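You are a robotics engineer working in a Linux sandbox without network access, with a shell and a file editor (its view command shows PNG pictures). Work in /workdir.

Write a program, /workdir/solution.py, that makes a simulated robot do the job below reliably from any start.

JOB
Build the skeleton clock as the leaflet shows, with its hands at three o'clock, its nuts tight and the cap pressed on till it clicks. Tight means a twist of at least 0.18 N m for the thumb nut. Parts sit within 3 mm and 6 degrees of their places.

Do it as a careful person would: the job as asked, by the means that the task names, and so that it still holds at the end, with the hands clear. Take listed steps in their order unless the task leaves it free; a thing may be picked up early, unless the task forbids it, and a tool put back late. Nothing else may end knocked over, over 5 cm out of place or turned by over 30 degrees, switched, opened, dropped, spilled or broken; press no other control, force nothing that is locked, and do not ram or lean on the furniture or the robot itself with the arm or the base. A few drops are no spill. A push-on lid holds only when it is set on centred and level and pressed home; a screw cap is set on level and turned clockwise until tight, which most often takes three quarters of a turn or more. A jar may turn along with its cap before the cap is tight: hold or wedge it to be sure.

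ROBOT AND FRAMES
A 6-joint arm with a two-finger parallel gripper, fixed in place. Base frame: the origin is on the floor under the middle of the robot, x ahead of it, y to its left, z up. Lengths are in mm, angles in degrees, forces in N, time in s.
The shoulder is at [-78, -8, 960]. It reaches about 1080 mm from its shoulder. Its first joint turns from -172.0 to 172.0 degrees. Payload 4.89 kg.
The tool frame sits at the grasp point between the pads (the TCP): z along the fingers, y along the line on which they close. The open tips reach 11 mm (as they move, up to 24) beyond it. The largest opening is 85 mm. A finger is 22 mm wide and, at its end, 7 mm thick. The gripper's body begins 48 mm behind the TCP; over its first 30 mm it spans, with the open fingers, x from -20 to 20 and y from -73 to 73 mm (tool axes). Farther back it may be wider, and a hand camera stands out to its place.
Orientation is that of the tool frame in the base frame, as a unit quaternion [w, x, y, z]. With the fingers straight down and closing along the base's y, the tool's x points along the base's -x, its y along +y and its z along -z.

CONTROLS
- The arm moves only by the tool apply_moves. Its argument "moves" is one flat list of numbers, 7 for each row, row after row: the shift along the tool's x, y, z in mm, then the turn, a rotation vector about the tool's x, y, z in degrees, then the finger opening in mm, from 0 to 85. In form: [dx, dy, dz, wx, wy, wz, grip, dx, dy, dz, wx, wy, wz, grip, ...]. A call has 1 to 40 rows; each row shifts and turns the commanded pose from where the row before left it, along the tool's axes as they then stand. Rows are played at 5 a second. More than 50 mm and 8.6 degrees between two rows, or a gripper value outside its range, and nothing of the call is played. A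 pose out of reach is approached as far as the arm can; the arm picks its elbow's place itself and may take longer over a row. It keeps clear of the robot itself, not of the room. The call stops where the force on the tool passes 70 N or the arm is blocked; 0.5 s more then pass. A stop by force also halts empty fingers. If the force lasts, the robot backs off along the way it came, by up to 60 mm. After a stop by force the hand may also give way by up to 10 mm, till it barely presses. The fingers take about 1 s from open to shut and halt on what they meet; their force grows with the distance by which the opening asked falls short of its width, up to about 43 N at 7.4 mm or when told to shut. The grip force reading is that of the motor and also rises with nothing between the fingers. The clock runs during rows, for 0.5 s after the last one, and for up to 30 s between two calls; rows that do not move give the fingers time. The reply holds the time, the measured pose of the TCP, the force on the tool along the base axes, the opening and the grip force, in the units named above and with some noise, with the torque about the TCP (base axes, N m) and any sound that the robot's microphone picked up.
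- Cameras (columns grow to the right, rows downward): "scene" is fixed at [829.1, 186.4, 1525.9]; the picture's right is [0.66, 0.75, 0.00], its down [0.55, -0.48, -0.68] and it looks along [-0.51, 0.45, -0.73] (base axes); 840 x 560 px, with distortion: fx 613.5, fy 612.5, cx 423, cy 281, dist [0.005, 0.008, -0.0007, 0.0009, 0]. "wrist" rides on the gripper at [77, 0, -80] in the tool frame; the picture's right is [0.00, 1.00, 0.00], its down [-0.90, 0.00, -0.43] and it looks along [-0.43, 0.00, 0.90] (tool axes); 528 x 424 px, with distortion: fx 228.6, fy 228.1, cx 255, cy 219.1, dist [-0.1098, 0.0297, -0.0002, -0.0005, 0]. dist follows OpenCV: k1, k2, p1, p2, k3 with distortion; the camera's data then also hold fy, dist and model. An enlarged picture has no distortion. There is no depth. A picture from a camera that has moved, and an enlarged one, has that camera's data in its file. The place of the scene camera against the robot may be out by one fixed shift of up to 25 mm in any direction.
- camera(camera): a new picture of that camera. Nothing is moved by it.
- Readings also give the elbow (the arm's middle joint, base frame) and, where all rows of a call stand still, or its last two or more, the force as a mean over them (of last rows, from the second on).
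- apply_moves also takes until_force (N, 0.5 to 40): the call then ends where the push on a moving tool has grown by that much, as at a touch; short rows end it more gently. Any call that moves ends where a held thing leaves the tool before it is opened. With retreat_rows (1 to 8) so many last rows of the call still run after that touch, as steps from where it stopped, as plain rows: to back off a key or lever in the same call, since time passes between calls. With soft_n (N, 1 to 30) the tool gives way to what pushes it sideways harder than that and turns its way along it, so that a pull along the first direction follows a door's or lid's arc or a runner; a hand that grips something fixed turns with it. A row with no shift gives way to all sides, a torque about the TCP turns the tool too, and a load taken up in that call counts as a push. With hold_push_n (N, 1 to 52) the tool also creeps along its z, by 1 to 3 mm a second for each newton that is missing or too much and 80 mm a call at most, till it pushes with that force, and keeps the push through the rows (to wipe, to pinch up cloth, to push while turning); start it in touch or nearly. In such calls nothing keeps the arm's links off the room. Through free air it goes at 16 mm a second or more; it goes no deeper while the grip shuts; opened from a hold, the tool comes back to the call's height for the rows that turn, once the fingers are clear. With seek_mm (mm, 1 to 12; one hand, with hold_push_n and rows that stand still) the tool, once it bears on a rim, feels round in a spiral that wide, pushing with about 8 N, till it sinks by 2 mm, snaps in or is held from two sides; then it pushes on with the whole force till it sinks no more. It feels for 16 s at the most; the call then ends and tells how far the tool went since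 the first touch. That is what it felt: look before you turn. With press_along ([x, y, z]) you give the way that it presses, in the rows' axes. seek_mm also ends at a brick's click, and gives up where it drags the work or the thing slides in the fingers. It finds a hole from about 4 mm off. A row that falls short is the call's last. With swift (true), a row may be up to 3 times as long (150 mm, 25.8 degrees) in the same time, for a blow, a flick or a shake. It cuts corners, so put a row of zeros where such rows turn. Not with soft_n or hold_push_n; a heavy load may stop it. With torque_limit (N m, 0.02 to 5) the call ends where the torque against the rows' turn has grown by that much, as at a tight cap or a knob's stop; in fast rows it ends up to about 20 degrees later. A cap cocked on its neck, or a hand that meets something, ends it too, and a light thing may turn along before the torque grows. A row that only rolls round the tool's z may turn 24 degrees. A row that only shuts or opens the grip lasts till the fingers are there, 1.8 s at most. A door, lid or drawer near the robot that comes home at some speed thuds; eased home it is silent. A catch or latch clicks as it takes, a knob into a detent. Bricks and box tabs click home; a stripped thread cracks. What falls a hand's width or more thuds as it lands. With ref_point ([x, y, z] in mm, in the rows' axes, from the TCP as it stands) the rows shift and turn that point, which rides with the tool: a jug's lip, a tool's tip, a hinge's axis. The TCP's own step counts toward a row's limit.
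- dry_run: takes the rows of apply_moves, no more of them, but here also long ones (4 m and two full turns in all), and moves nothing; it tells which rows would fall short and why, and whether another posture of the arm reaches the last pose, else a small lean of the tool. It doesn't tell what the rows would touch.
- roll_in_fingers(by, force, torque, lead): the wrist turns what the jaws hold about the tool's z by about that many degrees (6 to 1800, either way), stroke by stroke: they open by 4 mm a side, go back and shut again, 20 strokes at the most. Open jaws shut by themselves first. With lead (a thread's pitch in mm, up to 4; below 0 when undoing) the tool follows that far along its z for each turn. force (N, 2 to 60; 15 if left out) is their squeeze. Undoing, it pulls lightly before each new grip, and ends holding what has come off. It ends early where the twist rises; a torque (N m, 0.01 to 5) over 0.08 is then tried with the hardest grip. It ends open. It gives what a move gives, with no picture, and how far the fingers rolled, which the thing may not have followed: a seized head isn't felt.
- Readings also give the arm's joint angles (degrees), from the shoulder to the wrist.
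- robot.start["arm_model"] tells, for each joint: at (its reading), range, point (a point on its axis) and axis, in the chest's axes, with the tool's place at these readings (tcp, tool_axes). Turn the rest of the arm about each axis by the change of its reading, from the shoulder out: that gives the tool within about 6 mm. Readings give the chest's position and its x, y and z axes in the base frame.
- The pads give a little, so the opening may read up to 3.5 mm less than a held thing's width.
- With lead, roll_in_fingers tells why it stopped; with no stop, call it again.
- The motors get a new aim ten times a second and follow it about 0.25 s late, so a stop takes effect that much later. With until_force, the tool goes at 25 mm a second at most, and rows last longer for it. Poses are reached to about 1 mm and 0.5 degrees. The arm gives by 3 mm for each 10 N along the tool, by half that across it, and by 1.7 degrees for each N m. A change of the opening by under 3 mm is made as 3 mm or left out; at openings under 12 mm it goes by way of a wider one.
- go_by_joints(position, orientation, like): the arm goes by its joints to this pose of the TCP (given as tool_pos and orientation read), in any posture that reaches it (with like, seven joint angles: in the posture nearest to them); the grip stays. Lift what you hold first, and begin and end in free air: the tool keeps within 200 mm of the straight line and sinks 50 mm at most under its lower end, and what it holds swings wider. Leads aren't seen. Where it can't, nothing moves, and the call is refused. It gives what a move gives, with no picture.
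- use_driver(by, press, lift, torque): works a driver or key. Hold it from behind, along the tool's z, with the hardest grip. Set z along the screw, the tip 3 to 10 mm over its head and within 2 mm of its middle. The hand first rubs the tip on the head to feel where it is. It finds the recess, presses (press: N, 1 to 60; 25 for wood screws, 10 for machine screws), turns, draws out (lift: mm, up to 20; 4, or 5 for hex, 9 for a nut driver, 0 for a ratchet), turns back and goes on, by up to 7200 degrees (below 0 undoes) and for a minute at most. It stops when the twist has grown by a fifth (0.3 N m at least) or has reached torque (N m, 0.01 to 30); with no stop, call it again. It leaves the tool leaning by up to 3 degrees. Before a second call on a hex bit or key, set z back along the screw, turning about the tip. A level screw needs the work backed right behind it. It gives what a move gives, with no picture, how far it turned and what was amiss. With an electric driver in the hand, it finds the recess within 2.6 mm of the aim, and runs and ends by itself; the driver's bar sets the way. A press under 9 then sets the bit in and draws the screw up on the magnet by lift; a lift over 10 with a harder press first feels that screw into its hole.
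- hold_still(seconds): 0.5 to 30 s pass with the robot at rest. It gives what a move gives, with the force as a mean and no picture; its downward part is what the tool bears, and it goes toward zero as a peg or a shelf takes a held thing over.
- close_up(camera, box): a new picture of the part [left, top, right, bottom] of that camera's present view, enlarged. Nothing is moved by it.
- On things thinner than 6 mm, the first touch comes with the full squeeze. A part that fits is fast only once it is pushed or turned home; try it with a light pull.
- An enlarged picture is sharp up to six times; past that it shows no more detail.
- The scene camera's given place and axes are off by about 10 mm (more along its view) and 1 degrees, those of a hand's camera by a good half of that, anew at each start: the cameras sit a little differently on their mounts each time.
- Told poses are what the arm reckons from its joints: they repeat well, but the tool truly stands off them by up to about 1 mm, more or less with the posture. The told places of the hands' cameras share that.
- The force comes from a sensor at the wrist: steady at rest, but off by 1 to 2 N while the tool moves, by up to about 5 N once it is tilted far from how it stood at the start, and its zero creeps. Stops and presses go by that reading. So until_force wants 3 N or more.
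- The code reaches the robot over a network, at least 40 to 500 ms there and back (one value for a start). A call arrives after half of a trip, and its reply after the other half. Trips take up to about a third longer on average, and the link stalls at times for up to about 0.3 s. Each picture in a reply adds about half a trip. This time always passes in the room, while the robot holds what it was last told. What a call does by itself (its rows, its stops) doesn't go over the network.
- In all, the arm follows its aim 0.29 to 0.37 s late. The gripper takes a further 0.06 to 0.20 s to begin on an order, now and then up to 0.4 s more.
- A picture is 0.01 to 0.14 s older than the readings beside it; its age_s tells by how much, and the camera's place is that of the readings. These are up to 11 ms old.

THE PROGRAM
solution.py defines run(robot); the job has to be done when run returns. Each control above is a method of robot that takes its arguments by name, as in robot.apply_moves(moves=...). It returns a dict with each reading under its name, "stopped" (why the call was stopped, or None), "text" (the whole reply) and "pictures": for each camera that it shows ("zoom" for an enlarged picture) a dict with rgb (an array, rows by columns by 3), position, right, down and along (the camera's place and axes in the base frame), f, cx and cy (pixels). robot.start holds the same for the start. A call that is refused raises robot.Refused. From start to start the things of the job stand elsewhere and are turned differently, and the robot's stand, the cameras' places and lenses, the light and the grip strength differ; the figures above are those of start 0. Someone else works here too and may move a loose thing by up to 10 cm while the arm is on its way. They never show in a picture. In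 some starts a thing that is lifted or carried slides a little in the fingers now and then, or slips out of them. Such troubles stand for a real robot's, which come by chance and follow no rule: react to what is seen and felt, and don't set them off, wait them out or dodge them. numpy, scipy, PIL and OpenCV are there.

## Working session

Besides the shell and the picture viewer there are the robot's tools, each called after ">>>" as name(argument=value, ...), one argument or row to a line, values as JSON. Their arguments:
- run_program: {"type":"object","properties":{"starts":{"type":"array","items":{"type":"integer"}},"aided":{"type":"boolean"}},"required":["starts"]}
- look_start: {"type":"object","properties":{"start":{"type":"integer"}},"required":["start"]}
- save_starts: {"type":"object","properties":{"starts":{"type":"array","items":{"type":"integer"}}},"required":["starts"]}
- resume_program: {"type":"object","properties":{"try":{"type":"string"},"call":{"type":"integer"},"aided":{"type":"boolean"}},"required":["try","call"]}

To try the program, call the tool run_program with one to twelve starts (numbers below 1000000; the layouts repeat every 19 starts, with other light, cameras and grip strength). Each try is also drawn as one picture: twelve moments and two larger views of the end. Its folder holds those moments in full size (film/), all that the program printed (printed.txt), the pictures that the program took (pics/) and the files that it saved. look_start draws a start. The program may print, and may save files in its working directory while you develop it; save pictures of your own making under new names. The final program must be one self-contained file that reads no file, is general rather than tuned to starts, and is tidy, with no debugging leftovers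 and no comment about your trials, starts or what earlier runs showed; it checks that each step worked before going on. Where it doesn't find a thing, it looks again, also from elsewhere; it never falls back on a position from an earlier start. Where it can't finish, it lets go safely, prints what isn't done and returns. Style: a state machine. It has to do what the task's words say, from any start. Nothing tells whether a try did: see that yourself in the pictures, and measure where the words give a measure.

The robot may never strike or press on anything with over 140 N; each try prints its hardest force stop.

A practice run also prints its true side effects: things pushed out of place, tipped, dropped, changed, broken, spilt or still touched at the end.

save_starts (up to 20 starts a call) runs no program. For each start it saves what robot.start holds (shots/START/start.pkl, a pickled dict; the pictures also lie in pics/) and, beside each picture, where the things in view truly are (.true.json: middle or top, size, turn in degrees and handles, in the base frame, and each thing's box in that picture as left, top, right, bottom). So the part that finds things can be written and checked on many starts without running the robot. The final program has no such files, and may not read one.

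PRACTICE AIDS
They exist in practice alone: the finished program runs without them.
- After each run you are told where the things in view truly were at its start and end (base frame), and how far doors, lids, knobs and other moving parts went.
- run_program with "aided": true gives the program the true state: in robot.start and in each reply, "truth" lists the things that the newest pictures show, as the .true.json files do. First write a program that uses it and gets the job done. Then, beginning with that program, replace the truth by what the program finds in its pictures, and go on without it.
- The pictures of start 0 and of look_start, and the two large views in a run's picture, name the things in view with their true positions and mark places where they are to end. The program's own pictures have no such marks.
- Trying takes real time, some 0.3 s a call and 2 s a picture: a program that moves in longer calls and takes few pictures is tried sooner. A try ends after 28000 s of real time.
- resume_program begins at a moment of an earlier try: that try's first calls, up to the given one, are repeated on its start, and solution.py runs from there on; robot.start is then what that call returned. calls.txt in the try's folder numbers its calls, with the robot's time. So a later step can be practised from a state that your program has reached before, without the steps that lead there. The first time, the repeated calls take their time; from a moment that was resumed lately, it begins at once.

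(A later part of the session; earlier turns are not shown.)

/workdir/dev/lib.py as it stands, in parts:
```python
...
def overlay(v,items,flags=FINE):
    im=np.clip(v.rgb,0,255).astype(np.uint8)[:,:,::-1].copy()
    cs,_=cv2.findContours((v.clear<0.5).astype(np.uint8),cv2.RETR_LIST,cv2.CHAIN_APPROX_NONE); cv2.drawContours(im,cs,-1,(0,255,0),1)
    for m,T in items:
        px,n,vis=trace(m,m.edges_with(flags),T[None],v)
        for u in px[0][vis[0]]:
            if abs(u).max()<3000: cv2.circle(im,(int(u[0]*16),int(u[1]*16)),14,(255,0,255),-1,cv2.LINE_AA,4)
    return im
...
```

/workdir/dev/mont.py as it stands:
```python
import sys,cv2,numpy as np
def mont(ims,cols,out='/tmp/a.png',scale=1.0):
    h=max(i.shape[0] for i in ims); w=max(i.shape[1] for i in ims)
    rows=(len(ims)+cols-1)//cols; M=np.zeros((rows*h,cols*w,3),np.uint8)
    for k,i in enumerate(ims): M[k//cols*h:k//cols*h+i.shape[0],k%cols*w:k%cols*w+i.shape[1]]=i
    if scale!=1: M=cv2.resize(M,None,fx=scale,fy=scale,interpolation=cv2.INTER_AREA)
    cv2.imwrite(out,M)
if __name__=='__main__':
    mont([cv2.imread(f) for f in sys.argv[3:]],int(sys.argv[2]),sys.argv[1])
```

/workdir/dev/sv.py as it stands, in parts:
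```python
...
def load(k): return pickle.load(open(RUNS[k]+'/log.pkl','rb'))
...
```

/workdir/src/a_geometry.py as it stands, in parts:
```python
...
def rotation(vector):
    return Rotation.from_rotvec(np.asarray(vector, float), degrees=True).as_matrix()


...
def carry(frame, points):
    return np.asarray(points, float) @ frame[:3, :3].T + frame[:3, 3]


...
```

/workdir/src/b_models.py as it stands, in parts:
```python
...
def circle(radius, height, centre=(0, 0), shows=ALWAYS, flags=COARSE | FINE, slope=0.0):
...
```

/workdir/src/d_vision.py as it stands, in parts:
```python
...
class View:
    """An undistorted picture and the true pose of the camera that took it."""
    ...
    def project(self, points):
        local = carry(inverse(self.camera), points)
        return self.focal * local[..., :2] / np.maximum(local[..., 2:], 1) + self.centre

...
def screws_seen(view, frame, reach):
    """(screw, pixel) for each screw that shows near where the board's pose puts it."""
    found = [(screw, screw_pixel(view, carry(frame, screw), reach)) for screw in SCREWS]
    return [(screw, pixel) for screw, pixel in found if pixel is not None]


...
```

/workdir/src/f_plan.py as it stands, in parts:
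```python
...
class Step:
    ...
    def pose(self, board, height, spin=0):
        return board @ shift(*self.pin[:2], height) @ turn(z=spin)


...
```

```bash
cd /workdir; cut -c1-170 runs/019_start26/notes.txt | sed -n '151,200p'; cut -c1-170 runs/019_start26/notes.txt | sed -n '201,$p' | grep -v "grasp  *z\|survey  *[a-z]" | head -60
```

```text
  510.1 start_th    z 97.0 F [-1.2  0.2 -0.3] Tz 0.0 w 35.2   
  510.1 run_down -- left thumb nut pic 89
  516.5 run_down    z 103.3 F [-0.7  0.3  0.1] Tz -0.02 w 35.2   
  517.6 run_down    z 111.4 F [-0.4  0.   0.1] Tz -0.02 w 35.2   
  518.6 run_down    z 111.5 F [-0.3  0.1 -0.1] Tz -0.02 w 35.2   
  519.6 run_down    z 112.7 F [-0.7  0.2 -0.1] Tz -0.03 w 35.2   
  521.8 run_down    z 98.4 F [-0.8  0.4  0.3] Tz 0.0 w 35.2   
  529.2 run_down    z 97.8 F [ 1.5 -5.6  0.9] Tz 0.03 w 24.8   
  537.5 run_down    z 97.9 F [-0.5  0.3  0.4] Tz -0.03 w 34.8   
  545.3 run_down    z 97.1 F [ 0.8 -5.8  0.7] Tz 0.03 w 24.8   
  553.3 run_down    z 97.3 F [-0.5  0.3 -0.3] Tz 0.0 w 34.8   
  560.8 run_down    z 96.2 F [ 1.4 -5.4  2.9] Tz 0.02 w 24.4   
  568.8 run_down    z 96.0 F [-0.4  0.5  0.1] Tz -0.02 w 34.8   
  576.2 run_down    z 95.2 F [ 1.3 -6.1  0.9] Tz 0.02 w 24.4   
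  584.3 run_down    z 95.5 F [-0.9  0.1  0.2] Tz 0.0 w 35.6   
  591.7 run_down    z 94.8 F [ 1.2 -5.1  0.8] Tz 0.02 w 24.4   
  599.7 run_down    z 94.7 F [-0.9  0.4  0.4] Tz -0.01 w 35.6   
  607.1 run_down    z 93.9 F [ 0.5 -2.5  0.6] Tz 0.01 w 24.4   
  614.6 run_down    z 93.7 F [-0.5  0.   0.4] Tz -0.01 w 35.6   
  622.2 run_down    z 93.1 F [ 1.  -2.8  0.4] Tz 0.03 w 24.4   
  630.0 run_down    z 92.7 F [-0.3  0.4 -0.2] Tz 0.0 w 34.8   
  637.6 run_down    z 92.1 F [ 1.  -2.7  0.3] Tz 0.02 w 24.4   
  645.1 run_down    z 92.3 F [-0.8  0.3  0.5] Tz -0.02 w 34.8   
  651.0 run_down    z 91.7 F [-0.1 -1.1  0.1] Tz -0.15 w 24.4  stopped in row 21: the torque grew by the amount asked; the commanded  
  656.2 run_down    z 91.8 F [-0.9 -0.3 -0.1] Tz 0.0 w 34.8   
  658.0 run_down    z 91.9 F [-0.4  0.   0.2] Tz -0.18 w 24.4  stopped in row 3: the torque grew by the amount asked; the commanded p 
  659.6 run_down    z 91.9 F [-0.8  0.1  0. ] Tz 0.0 w 34.8   
  661.2 run_down    z 91.9 F [-0.7  0.3  0.5] Tz -0.16 w 24.4  stopped in row 3: the torque grew by the amount asked; the commanded p 
  662.7 run_down    z 92.0 F [-0.6  0.2  0. ] Tz -0.01 w 34.8   
  664.3 run_down    z 92.0 F [-0.9 -0.1  0.3] Tz -0.14 w 24.4  stopped in row 3: the torque grew by the amount asked; the commanded p 
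  665.7 run_down    z 92.0 F [-0.3  0.4 -0.1] Tz 0.0 w 34.8   
  667.5 run_down    z 92.0 F [-0.5  0.   0.3] Tz -0.18 w 24.4  stopped in row 3: the torque grew by the amount asked; the commanded p 
  669.1 run_down    z 92.1 F [-0.6  0.   0.3] Tz -0.01 w 34.8   
  670.7 run_down    z 92.1 F [-0.8 -0.1  0.2] Tz -0.18 w 24.4  stopped in row 3: the torque grew by the amount asked; the commanded p 
  672.1 run_down    z 92.1 F [-0.7 -0.1 -0.1] Tz -0.02 w 34.8   
  673.7 run_down    z 92.2 F [-0.5 -0.5  0.7] Tz -0.16 w 24.4  stopped in row 3: the torque grew by the amount asked; the commanded p 
  675.3 run_down    z 92.2 F [-0.6  0.1  0.2] Tz -0.01 w 35.6   
  676.9 run_down    z 92.3 F [-0.4 -0.2  0.3] Tz -0.14 w 24.4  stopped in row 3: the torque grew by the amount asked; the commanded p 
  678.3 run_down    z 92.3 F [-0.9  0.2  0.3] Tz 0.0 w 35.6   
  680.1 run_down    z 92.3 F [-0.8  0.1  0.9] Tz -0.17 w 24.4  stopped in row 3: the torque grew by the amount asked; the commanded p 
  681.5 run_down    z 92.3 F [-0.7 -0.4  0.2] Tz 0.0 w 35.6   
  681.5 run_down >> RUN_DOWN: the nut does not come to bear
  681.5 recover  -- left thumb nut pic 89
  681.5 survey   -- left thumb nut pic 89
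  688.0 survey   >> SURVEY: the arm did not get where it was sent (None)
  688.0 recover  -- left thumb nut pic 89
  688.0 survey   -- left thumb nut pic 89
  737.4 survey      thumb nut [558.91 520.   739.06] tilt 3.3 yaw -0.0 0.59
  737.4 survey      thumb nut [384.67 564.59 737.05] tilt 3.1 yaw 0.0 0.54
  737.4 survey      bell [-138.1   734.05  739.9 ] tilt 8.4 yaw -0.4 0.51
  737.4 locate   -- left thumb nut pic 102
  753.9 locate      thumb nut [562.02 518.09 739.74] tilt 0.0 yaw -0.0 0.81 lean 0 posture [611.  -1.] spot None
  753.9 grasp    -- left thumb nut pic 104
  767.3 grasp      target [561.98 518.23 739.74] tilt 0.0 yaw -0.0
  767.3 align    -- left thumb nut pic 105
  778.6 align      board n 6 moved [ 0.54 -1.36  0.  ] 0.66 miss 0.10 max 0.33
  778.6 align      in hand pic 108 d [1.29 1.37 2.16] rot [-0.36  0.39 -0.  ] score 0.63
  783.1 align       z 116.3 F [-0.5  0.9  0.1] Tz 0.01 w 0.0 part [ 2.11  3.96 85.32] tilt 0.2 yaw 82.7 stopped in row 10: the held thing left the tool; the commanded pos
  783.1 align    >> ALIGN: the thumb nut slipped out of the fingers
  783.1 recover  -- left thumb nut pic 109
  784.7 survey   -- left thumb nut pic 109
  836.9 locate   -- left thumb nut pic 122
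  852.7 locate      thumb nut [386.68 561.15 739.74] tilt 0.0 yaw 0.0 0.80 lean 0 posture [538.  -0.] spot None
  852.7 grasp    -- left thumb nut pic 124
  864.9 grasp      target [386.57 561.36 739.74] tilt 0.0 yaw 0.0
  864.9 align    -- left thumb nut pic 125
  875.3 align      board n 6 moved [-0.19  0.16  0.  ] -0.00 miss 0.09 max 0.13
  875.3 align      in hand pic 128 d [-1.43  1.19  1.24] rot [ 0.46 -1.89 -0.  ] score 0.68
  887.2 align      board n 6 moved [-0.01 -0.19  0.  ] 0.00 miss 0.24 max 0.36
  887.2 align      in hand pic 132 d [0.01 0.02 0.  ] rot [-0.01 -0.08 -0.  ] score 0.69
  899.2 align      board n 6 moved [-0.1   0.09  0.  ] 0.00 miss 0.10 max 0.19
  899.2 align      in hand pic 136 d [-0.01  0.   -0.  ] rot [ 0.   -0.01 -0.  ] score 0.69
  911.2 align      board n 6 moved [ 0.29 -0.3   0.  ] 0.00 miss 0.17 max 0.23
  911.2 align      in hand pic 140 d [ 0.04 -0.03  0.  ] rot [-0.01 -0.01  0.  ] score 0.68
  911.2 set_asid -- left thumb nut pic 141
  916.8 set_asid   in hand pic 141 d [-0.02 -0.   -0.  ] rot [-0.   -0.09  0.  ] score 0.70
  922.9 set_asid    z 28.6 F [-0.5  0.6  0.8] Tz 0.01 w 24.8 part [-78.91   4.38  -1.36] tilt 0.0 yaw 25.6 stopped in row 13: the force on the tool changed by as much as 
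  924.3 locate   -- left thumb nut pic 142
  933.4 locate      thumb nut [196.88 730.69 739.74] tilt 0.0 yaw 20.0 0.80 lean 0 posture [633.   1.] spot None
  933.4 grasp    -- left thumb nut pic 144
  947.2 grasp      target [196.81 730.77 739.74] tilt 0.0 yaw 20.0
  947.2 align    -- left thumb nut pic 145
  957.0 align      board n 6 moved [-0.09  0.15  0.  ] -0.01 miss 0.13 max 0.23
  957.0 align      in hand pic 148 d [ 0.04  1.48 -0.09] rot [-0.86 -1.23 -0.01] score 0.68
  969.0 align      board n 6 moved [-0.13  0.21  0.  ] 0.01 miss 0.11 max 0.23
  969.0 align      in hand pic 152 d [-1.27 -0.13  4.26] rot [ 0.5  -0.68  0.01] score 0.70
  980.8 align      board n 6 moved [ 0.19 -0.08  0.  ] 0.00 miss 0.31 max 0.43
  980.8 align      in hand pic 156 d [ 0.   -0.02  0.  ] rot [ 0.04 -0.01  0.  ] score 0.70
  993.0 align      board n 6 moved [-0.11  0.1   0.  ] -0.02 miss 0.12 max 0.20
  993.0 align      in hand pic 160 d [-0.01  0.03 -0.  ] rot [-0.02 -0.04 -0.  ] score 0.71
  993.0 set_asid -- left thumb nut pic 161
  998.5 set_asid   in hand pic 161 d [-0.03 -0.   -0.  ] rot [ 0.01 -0.05 -0.  ] score 0.73
 1004.8 set_asid    z 31.4 F [-0.9  0.9  0.6] Tz 0.01 w 24.4 part [-78.8    4.2   -1.32] tilt 0.3 yaw 25.5 stopped in row 13: the force on the tool changed by as much as 
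 1006.2 locate   -- left thumb nut pic 162
 1015.0 locate      thumb nut [196.76 730.75 739.74] tilt 0.0 yaw 20.0 0.79 lean 0 posture [633.   1.] spot None
 1015.0 grasp    -- left thumb nut pic 164
 1029.0 grasp      target [196.74 730.73 739.74] tilt 0.0 yaw 20.0
 1029.0 align    -- left thumb nut pic 165
 1039.0 align      board n 6 moved [-0.1  -0.05  0.  ] -0.00 miss 0.29 max 0.35
 1039.0 align      in hand pic 168 d [-1.36  1.26  3.16] rot [ 0.12 -1.62 -0.  ] score 0.67
 1051.1 align      board n 6 moved [ 0.01 -0.08  0.  ] 0.03 miss 0.20 max 0.27
 1051.1 align      in hand pic 172 d [-0.01  0.   -0.  ] rot [ 0.   -0.02 -0.  ] score 0.69
 1063.0 align      board n 6 moved [0.16 0.02 0.  ] -0.01 miss 0.22 max 0.33
 1063.0 align      in hand pic 176 d [0.01 0.05 4.01] rot [-0.21  0.44 -0.03] score 0.70
 1075.1 align      board n 6 moved [-0.01 -0.06  0.  ] 0.02 miss 0.16 max 0.24
 1075.1 align      in hand pic 180 d [ 0.   -0.01 -0.  ] rot [ 0.06 -0.03  0.  ] score 0.70
 1075.1 set_asid -- left thumb nut pic 181
 1080.7 set_asid   in hand pic 181 d [-0.02 -0.01 -0.  ] rot [ 0.02 -0.03  0.  ] score 0.74
 1087.0 set_asid    z 34.0 F [-1.1  0.6  0.3] Tz 0.02 w 24.4 part [-78.6    4.6   -1.58] tilt 0.2 yaw 25.5 stopped in row 14: the force on the tool changed by as much as 
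 1088.4 locate   -- left thumb nut pic 182
```

```bash
cd /workdir; cut -c1-170 runs/019_start26/notes.txt | sed -n '260,$p' | grep "in hand\|>>\|left the" | awk '{print $1,$2,$7,$8,$9,$10,$11}' | tr '\n' ';' | cut -c1-1500; echo; cat >> dev/lib.py <<'E'
def load_views(run):
    L=pickle.load(open(glob.glob(f'/workdir/runs/{run}*')[0]+'/views.pkl','rb')); return L
def V(l,mount=None):
    rgb=cv2.imdecode(l['jpg'],1); v=View((rgb*l['gain']).astype(np.float32),l['f'],l['c'],l['tool']@(l['mount'] if mount is None else mount),np.ones(rgb.shape[:2],np.float32))
    for b in l['blocks']:
        cv2.fillConvexPoly(v.clear,cv2.convexHull(np.clip(v.project(carry(l['tool'],b)),-3e4,3e4).astype(np.int32)),0)
    v.tool=l['tool']; return v
def label(im,t): cv2.putText(im,str(t),(5,22),0,0.7,(0,0,255),2); return im
E
cd dev; cat > u1.py <<'E'
from lib import *
L=load_views('019'); B=pose(rotation((0,0,-6.2)),[357.31,713.43,739.74]); M=L[50]['mount']; ims=[]
for i in list(range(13,22))+[47,51,87]:
    v=V(L[i],M); im=overlay(v,[])
    for s,p in screws_seen(v,B,3): cv2.circle(im,tuple(p.astype(int)),9,(255,0,255),1)
    ims.append(label(im,i))
mont(ims,4,scale=0.7)
E
python3 u1.py
```

```text
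957.0 align d [ 0.04 1.48 -0.09];969.0 align d [-1.27 -0.13 4.26] rot;980.8 align d [ 0. -0.02 0.;993.0 align d [-0.01 0.03 -0. ];998.5 set_asid d [-0.03 -0. -0. ];1039.0 align d [-1.36 1.26 3.16] rot;1051.1 align d [-0.01 0. -0. ];1063.0 align d [0.01 0.05 4.01] rot;1075.1 align d [ 0. -0.01 -0.;1080.7 set_asid d [-0.02 -0.01 -0. ];1120.4 align d [ 0.12 1.36 -0.06];1132.6 align d [ 0. 0.01 -0.;1144.5 align d [-1.31 -0.16 4.06] rot;1156.8 align d [-0.01 -0.02 -0. ];1163.3 set_asid d [-0.02 -0.02 -0. ];1204.2 align d [-1.73 1.16 0.1 ];1216.4 align d [-0.01 0. -0. ];1228.8 align d [-0.01 0. -0. ];1241.5 align d [-0.01 -0.02 -0. ];1247.3 set_asid d [ 1.11 -0.16 0.1;1287.3 align d [ 0.34 1.4 -0.14];1299.7 align d [-0.01 0.01 -0. ];1312.0 align d [ 0. -0. -0.];1324.2 align d [-0. -0.05 0. ];1329.7 set_asid d [-0.02 -0.04 -0. ];1368.9 align d [ 0.19 1.17 -0.22];1380.9 align d [ 0. 0.01 -0.;1392.0 align 0.5 -0.9] Tz 0.0 w;1392.0 align nut slipped out of the;1392.0 give_up thumb nut, right thumb nut,;
```

View /tmp/a.png

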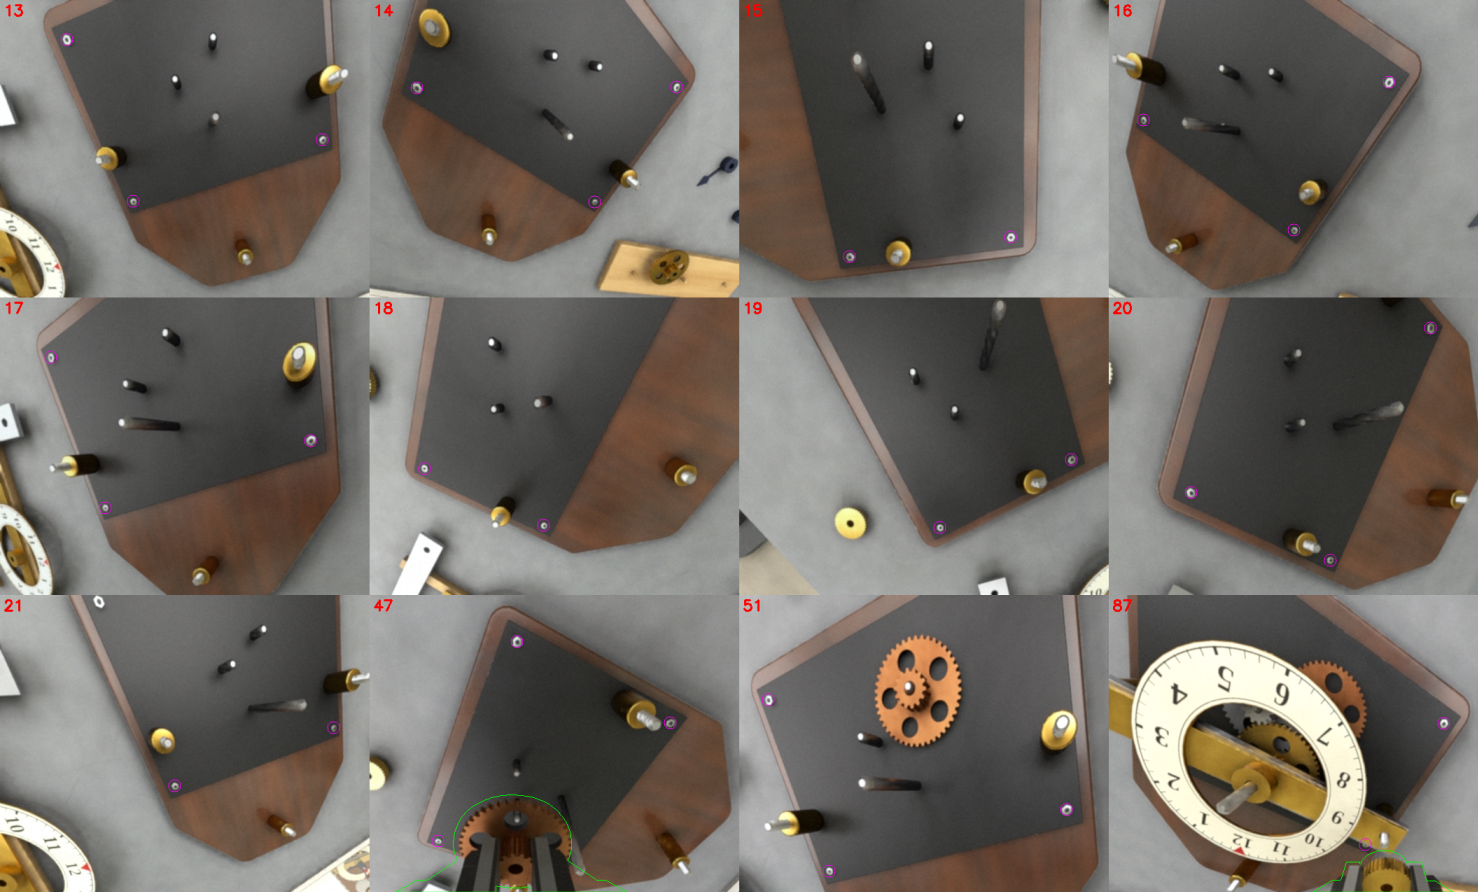

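```bash
cd /workdir; wc -l src/* dev/*; cat build.sh; cat src/a_geometry* src/b_models*
```

```text
   120 src/a_geometry.py
   181 src/b_models.py
    91 src/c_hand.py
   370 src/d_vision.py
   207 src/e_robot.py
   288 src/f_plan.py
   432 src/g_machine.py
    78 dev/base.py
    20 dev/cal0.py
    41 dev/cal1.py
    14 dev/e1.py
    25 dev/e2.py
    28 dev/e3.py
    11 dev/e4.py
    35 dev/e5.py
    36 dev/e6.py
    62 dev/geo.py
    37 dev/geo2.py
    35 dev/geo3.py
    21 dev/h5.py
    20 dev/h6.py
    65 dev/hooks.py
    29 dev/lib.py
     9 dev/mont.py
     8 dev/show.py
    19 dev/sv.py
    15 dev/t1.py
    13 dev/t10.py
     9 dev/t2.py
    30 dev/t3.py
    16 dev/t4.py
    27 dev/t5.py
    14 dev/t6.py
    15 dev/t7.py
    17 dev/t8.py
    32 dev/t9.py
     7 dev/u1.py
  2477 total
#!/bin/bash
# build.sh [final | python line for the hooks]
cd /workdir
if [ "$1" = final ]; then cat src/*.py > solution.py; else cat src/*.py dev/hooks.py > solution.py; echo "$1" >> solution.py; fi
python3 -c "import runpy,os,shutil; os.chdir('/tmp'); runpy.run_path('/workdir/solution.py')" && wc -l solution.py
"""Builds the skeleton clock of the leaflet and sets its hands to three o'clock.

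Parts are found with the wrist camera by fitting edge models to its pictures, measured again
in the fingers, fed onto their pins under a force guard and checked before the next step.
Lengths are in mm and angles in degrees; a pose is a 4 x 4 matrix in the base frame.
"""
import itertools
import math
from dataclasses import dataclass
from enum import Enum, auto
from functools import cache, cached_property

import cv2
import numpy as np
from scipy.optimize import least_squares
from scipy.ndimage import maximum_filter1d
from scipy.spatial import ConvexHull
from scipy.spatial.transform import Rotation

# --------------------------------------------------------------------------- geometry

UP = np.array([0.0, 0.0, 1.0])


def pose(rotation=np.eye(3), position=(0, 0, 0)):
    out = np.eye(4)
    out[:3, :3], out[:3, 3] = rotation, position
    return out


def shift(x=0.0, y=0.0, z=0.0):
    return pose(position=(x, y, z))


def rotation(vector):
    return Rotation.from_rotvec(np.asarray(vector, float), degrees=True).as_matrix()


def turn(x=0.0, y=0.0, z=0.0):
    return pose(rotation((x, y, z)))


def rotation_vector(matrix):
    return Rotation.from_matrix(matrix[:3, :3]).as_rotvec(degrees=True)


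def inverse(frame):
    return pose(frame[:3, :3].T, -frame[:3, :3].T @ frame[:3, 3])


def carry(frame, points):
    return np.asarray(points, float) @ frame[:3, :3].T + frame[:3, 3]


def nudged(frame, step):
    """The pose after a shift step[:3] and a turn step[3:6] along its own axes."""
    return frame @ pose(rotation(step[3:6]), step[:3])


def raised(frame, height):
    return shift(z=height) @ frame


def spun(frame, angle, centre):
    """The pose turned anticlockwise about the vertical through `centre`."""
    return shift(*centre) @ turn(z=angle) @ shift(*-centre) @ frame


def between(start, goal, stride=45.0, swing=8.0):
    """Poses that lead straight from start to goal in steps of at most `stride` and `swing`."""
    way = inverse(start) @ goal
    step = np.r_[way[:3, 3], rotation_vector(way)]
    count = max(1, math.ceil(max(norm(step[:3]) / stride, norm(step[3:]) / swing)))
    return [nudged(start, step * (i + 1) / count) for i in range(count)]


def norm(vector):
    return float(np.linalg.norm(vector))


def unit(vectors):
    return vectors / np.maximum(np.linalg.norm(vectors, axis=-1, keepdims=True), 1e-9)


def wrap(angle, period=360.0):
    return (angle + period / 2) % period - period / 2


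def heading(vector):
    return math.degrees(math.atan2(vector[1], vector[0]))


def angle_between(a, b):
    return math.degrees(math.acos(np.clip(unit(a) @ unit(b), -1, 1)))


def tilt_of(frame):
    return angle_between(frame[:3, 2], UP)


def aligned(frame, own, wanted, pivot):
    """The pose turned about one of its points so that direction `own` becomes `wanted`."""
    swing = pose(rotation(unit(np.cross(own, wanted)) * angle_between(own, wanted)))
    centre = carry(frame, pivot)
    return shift(*centre) @ swing @ shift(*-centre) @ frame


def around(radius, height=0.0, count=24, centre=(0, 0)):
    angles = (np.arange(count) + 0.5) * 2 * np.pi / count
    return np.stack([centre[0] + radius * np.cos(angles), centre[1] + radius * np.sin(angles),
                     np.full(count, float(height))], axis=1)


def grid(xs, ys, zs):
    return np.array(list(itertools.product(xs, ys, zs)), float)


def span(low, high, pitch):
    return np.linspace(low, high, max(2, math.ceil((high - low) / pitch) + 1))


# --------------------------------------------------------------------------- the clock's parts
# A part's frame has its origin at the foot of its bore and z up the bore. The board's origin
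# lies on the table under the centre arbor, with x towards three o'clock and y towards twelve.

SCREWS = np.array([[85, 38, 20.5], [-85, 38, 20.5], [-85, -78, 20.5], [85, -78, 20.5]])
BOARD_OUTLINE = [(-100, -98.5), (100, -98.5), (100, 73), (45, 145.5), (-45, 145.5), (-100, 73)]
PLATE_OUTLINE = [(-93.1, -87.6), (93.1, -87.6), (93.1, 47.6), (-93.1, 47.6)]
ARBOR, PIN_A, PIN_B = (0, 0, 99), (-13.7, -46, 37.6), (18, -31.2, 44.7)
LEFT_STUD, RIGHT_STUD, BELL_STUD = (-83, 0, 70), (83, 0, 70), (0, 108.2, 60)
DIAL_MARK = np.array([0, 57.7, 5.2])

# An edge sample is a row: point, tangent, surface normal, the range of (normal . direction to
# the camera) in which it shows, and its flags.
POINT, TANGENT, NORMAL, SHOWS, FLAGS = slice(0, 3), slice(3, 6), slice(6, 9), slice(9, 11), 11
COARSE, FINE, ROUND = 1, 2, 4
ALWAYS, FACING, GRAZING = (-2, 2), (0.1, 2), (-0.1, 0.1)


def samples(points, tangents, normals, shows, flags):
    return np.hstack([points, tangents, normals, np.tile([*shows, flags], (len(points), 1))])


def circle(radius, height, centre=(0, 0), shows=ALWAYS, flags=COARSE | FINE, slope=0.0):
    count = int(10 + 8 * math.sqrt(radius))
    outward = around(1, 0, count)
    normals = outward * math.cos(slope) + UP * math.sin(slope)
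    flags |= ROUND if centre == (0, 0) else 0
    return samples(around(radius, height, count, centre), np.cross(UP, outward), normals,
                   shows, flags)


def toothed(root, crest, height, shows=ALWAYS):
    return np.vstack([circle((root + crest) / 2, height, shows=shows, flags=COARSE),
                      circle(root, height, shows=shows, flags=FINE),
                      circle(crest, height, shows=shows, flags=FINE)])


def outline(corners, height, pitch, shows=ALWAYS):
    """Edge samples along a polygon whose corners run anticlockwise."""
    corners = np.array([[x, y, height] for x, y in corners], float)
    rows = []
    for a, b in zip(corners, np.roll(corners, -1, axis=0)):
        count = round(norm(b - a) / pitch)
        tangents = np.tile(unit(b - a), (count, 1))
        points = a + np.outer((np.arange(count) + 0.5) / max(count, 1), b - a)
        rows.append(samples(points, tangents, np.cross(tangents, UP), shows, COARSE | FINE))
    return np.vstack(rows)


def rectangle(half_x, half_y):
    return [(-half_x, -half_y), (half_x, -half_y), (half_x, half_y), (-half_x, half_y)]


def disc(radius, height, centre=(0, 0), inner=0.0):
    """Points that cover a top face."""
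    rings = [around(r, height, int(3 * r) + 1, centre) for r in span(inner, radius, 2)]
    return np.vstack(rings)


def slab(corners, height):
    corners = np.array(corners, np.float32)
    low, high = corners.min(0), corners.max(0)
    points = grid(span(low[0], high[0], 2), span(low[1], high[1], 2), [height])
    inside = [cv2.pointPolygonTest(corners, (x, y), True) > -1 for x, y, _ in points]
    return points[inside]


@dataclass(eq=False)
class Model:
    """What one kind of part looks like and how it is held."""
    name: str
    colour: str                   # colour class of `face`
    anchors: list                 # (kind of spot in a picture, the point that it marks)
    face: np.ndarray              # points of the top face
    edges: np.ndarray
    tops: np.ndarray              # points that cover it as seen from above
    symmetry: float               # it looks the same after this turn; 0 if round
    hub: tuple = (0, 0)           # radius and top of a boss that hides edges below it
    max_tilt: float = 0           # how far it may lean where it lies
    width: float = 0              # between the pads
    tip_height: float = 0         # of the finger tips above the part's foot

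    @cached_property
    def radius(self):
        return float(np.linalg.norm(self.tops[:, :2], axis=1).max())

    @cached_property
    def top(self):
        return np.array([0.0, 0.0, self.anchors[0][1][2]])

    @cached_property
    def body(self):
        """Points that enclose it: its top faces and their shadow at its foot."""
        some = self.tops[::len(self.tops) // 400 + 1]
        return np.vstack([some, some * [1, 1, 0]])

    def edges_with(self, flags):
        return self.edges[self.edges[:, FLAGS].astype(int) & flags == flags]


def gear(colour, height, root):
    wheel, crest = height - 12, root + 1.75
    holes = [circle(5.35, wheel, tuple(c[:2])) for c in around(16.5, count=5)]
    return Model(f"{colour} gear", colour, [("bore", (0, 0, height))],
                 np.vstack([around(5.5, height, 8), around(23, wheel, 16)]),
                 np.vstack([circle(3.2, height), toothed(root, crest, wheel), *holes,
                            toothed(root, crest, wheel - 4, FACING)]),
                 np.vstack([disc(crest, wheel), disc(8.75, height)]),
                 symmetry=72, hub=(8.75, height), max_tilt=45, width=16, tip_height=wheel + 1.5)


def hand(name, half_outline):
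    corners = half_outline + [(-x, y) for x, y in reversed(half_outline)]
    edges = np.vstack([circle(3.2, 10), circle(8, 10), circle(8, 0, shows=FACING),
                       outline(corners, 1.2, 2.5)])
    edges = edges[(edges[:, FLAGS] >= ROUND) | (edges[:, 1] > 8.5)]
    return Model(name, "blued", [("bore", (0, 0, 10)), ("hub", (0, 0, 6))], around(5.6, 10, 12),
                 edges, np.vstack([disc(8, 10), slab(corners, 1.5)]),
                 symmetry=360, hub=(8, 10), max_tilt=20, width=16, tip_height=2.5)


def bell():
    power, dome = 2.7, []
    for arc in np.radians(np.arange(3, 75, 7)):
        r, z = math.cos(arc) ** (2 / power), math.sin(arc) ** (2 / power)
        slope = math.atan2(28 * z ** (power - 1), 21 * r ** (power - 1))
        dome.append(circle(28.1 * r, 21 * z, shows=GRAZING, slope=slope))
    return Model("bell", "steel", [("bore", (0, 0, 21))], around(16, 17, 16),
                 np.vstack([circle(3.5, 21), circle(28, 0, shows=FACING), *dome]),
                 np.vstack([disc(28, 12), disc(20, 21)]),
                 symmetry=0, max_tilt=20, width=56, tip_height=0.2)


def bridge():
    holes = [circle(3.4, 6, (x, 0)) for x in (0, -83, 83)]
    corners = rectangle(96, 13)
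    return Model("bridge", "steel", [("bore", (0, 0, 6)), ("bore", (83, 0, 6))],
                 grid((-65, -40, -15, 15, 40, 65), (-7, 7), [6]),
                 np.vstack([*holes, outline(corners, 6, 5), outline(corners, 0, 10, FACING)]),
                 slab(corners, 6), symmetry=180, max_tilt=20, width=26, tip_height=-3)


def dial():
    bar = outline(rectangle(95, 11), 3, 4)
    reach = np.linalg.norm(bar[:, :2], axis=1)
    bar = bar[(reach > 64) | ((reach > 14) & (reach < 37))]
    edges = [circle(3.2, 14), circle(10, 14), circle(39, 5.2), circle(62, 5.2), bar,
             circle(3.4, 3, (-83, 0)), circle(3.4, 3, (83, 0))]
    return Model("dial", "white", [("bore", (0, 0, 14))], around(55, 5.2, 36),
                 np.vstack(edges),
                 np.vstack([disc(62, 5.2, inner=39), disc(10, 14), slab(rectangle(95, 11), 3)]),
                 symmetry=180, hub=(10, 14), max_tilt=30, width=20, tip_height=4)


def board():
    pins = [disc(3, z, (x, y))
            for x, y, z in (ARBOR, PIN_A, PIN_B, LEFT_STUD, RIGHT_STUD, BELL_STUD)]
    posts = [disc(8, 50, (x, y)) for x, y, _ in (LEFT_STUD, RIGHT_STUD, BELL_STUD)]
    screws = [disc(3, z, (x, y)) for x, y, z in SCREWS]
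    return Model("backboard", "black", [("screw", screw) for screw in SCREWS],
                 grid((-70, 70), (-70, -45, 25), [18.3]),
                 np.vstack([outline(PLATE_OUTLINE, 18.3, 8), outline(BOARD_OUTLINE, 16, 8)]),
                 np.vstack([slab(BOARD_OUTLINE, 18.3), *pins, *posts, *screws]), symmetry=360)


BOARD, BRIDGE, DIAL, BELL = board(), bridge(), dial(), bell()
COPPER_GEAR = gear("copper", 16, 24.25)
STEEL_GEAR = gear("steel", 23, 25.25)
BRASS_GEAR = gear("brass", 30, 26.25)
HOUR_HAND = hand("hour hand", [(1.8, 7), (1.5, 22), (5.4, 27), (0.4, 38)])
MINUTE_HAND = hand("minute hand", [(2.1, 7), (1.4, 32), (3, 40), (0.4, 56)])
NUT = Model("thumb nut", "brass", [("bore", (0, 0, 14))], around(8, 14, 12),
            np.vstack([circle(3.25, 14), toothed(12.6, 13.25, 14),
                       toothed(12.6, 13.25, 4, FACING)]),
            disc(13, 14), symmetry=0, max_tilt=30, width=25, tip_height=4.5)
CAP = Model("cap", "brass", [("brass", (0, 0, 11)), ("brass", (0, 0, 7))], disc(3, 15),
            np.vstack([circle(4, 15), circle(7.5, 11), circle(7.5, 0, shows=FACING)]),
            np.vstack([disc(7.5, 11), disc(4, 15)]),
            symmetry=0, max_tilt=10, width=15, tip_height=2)
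```

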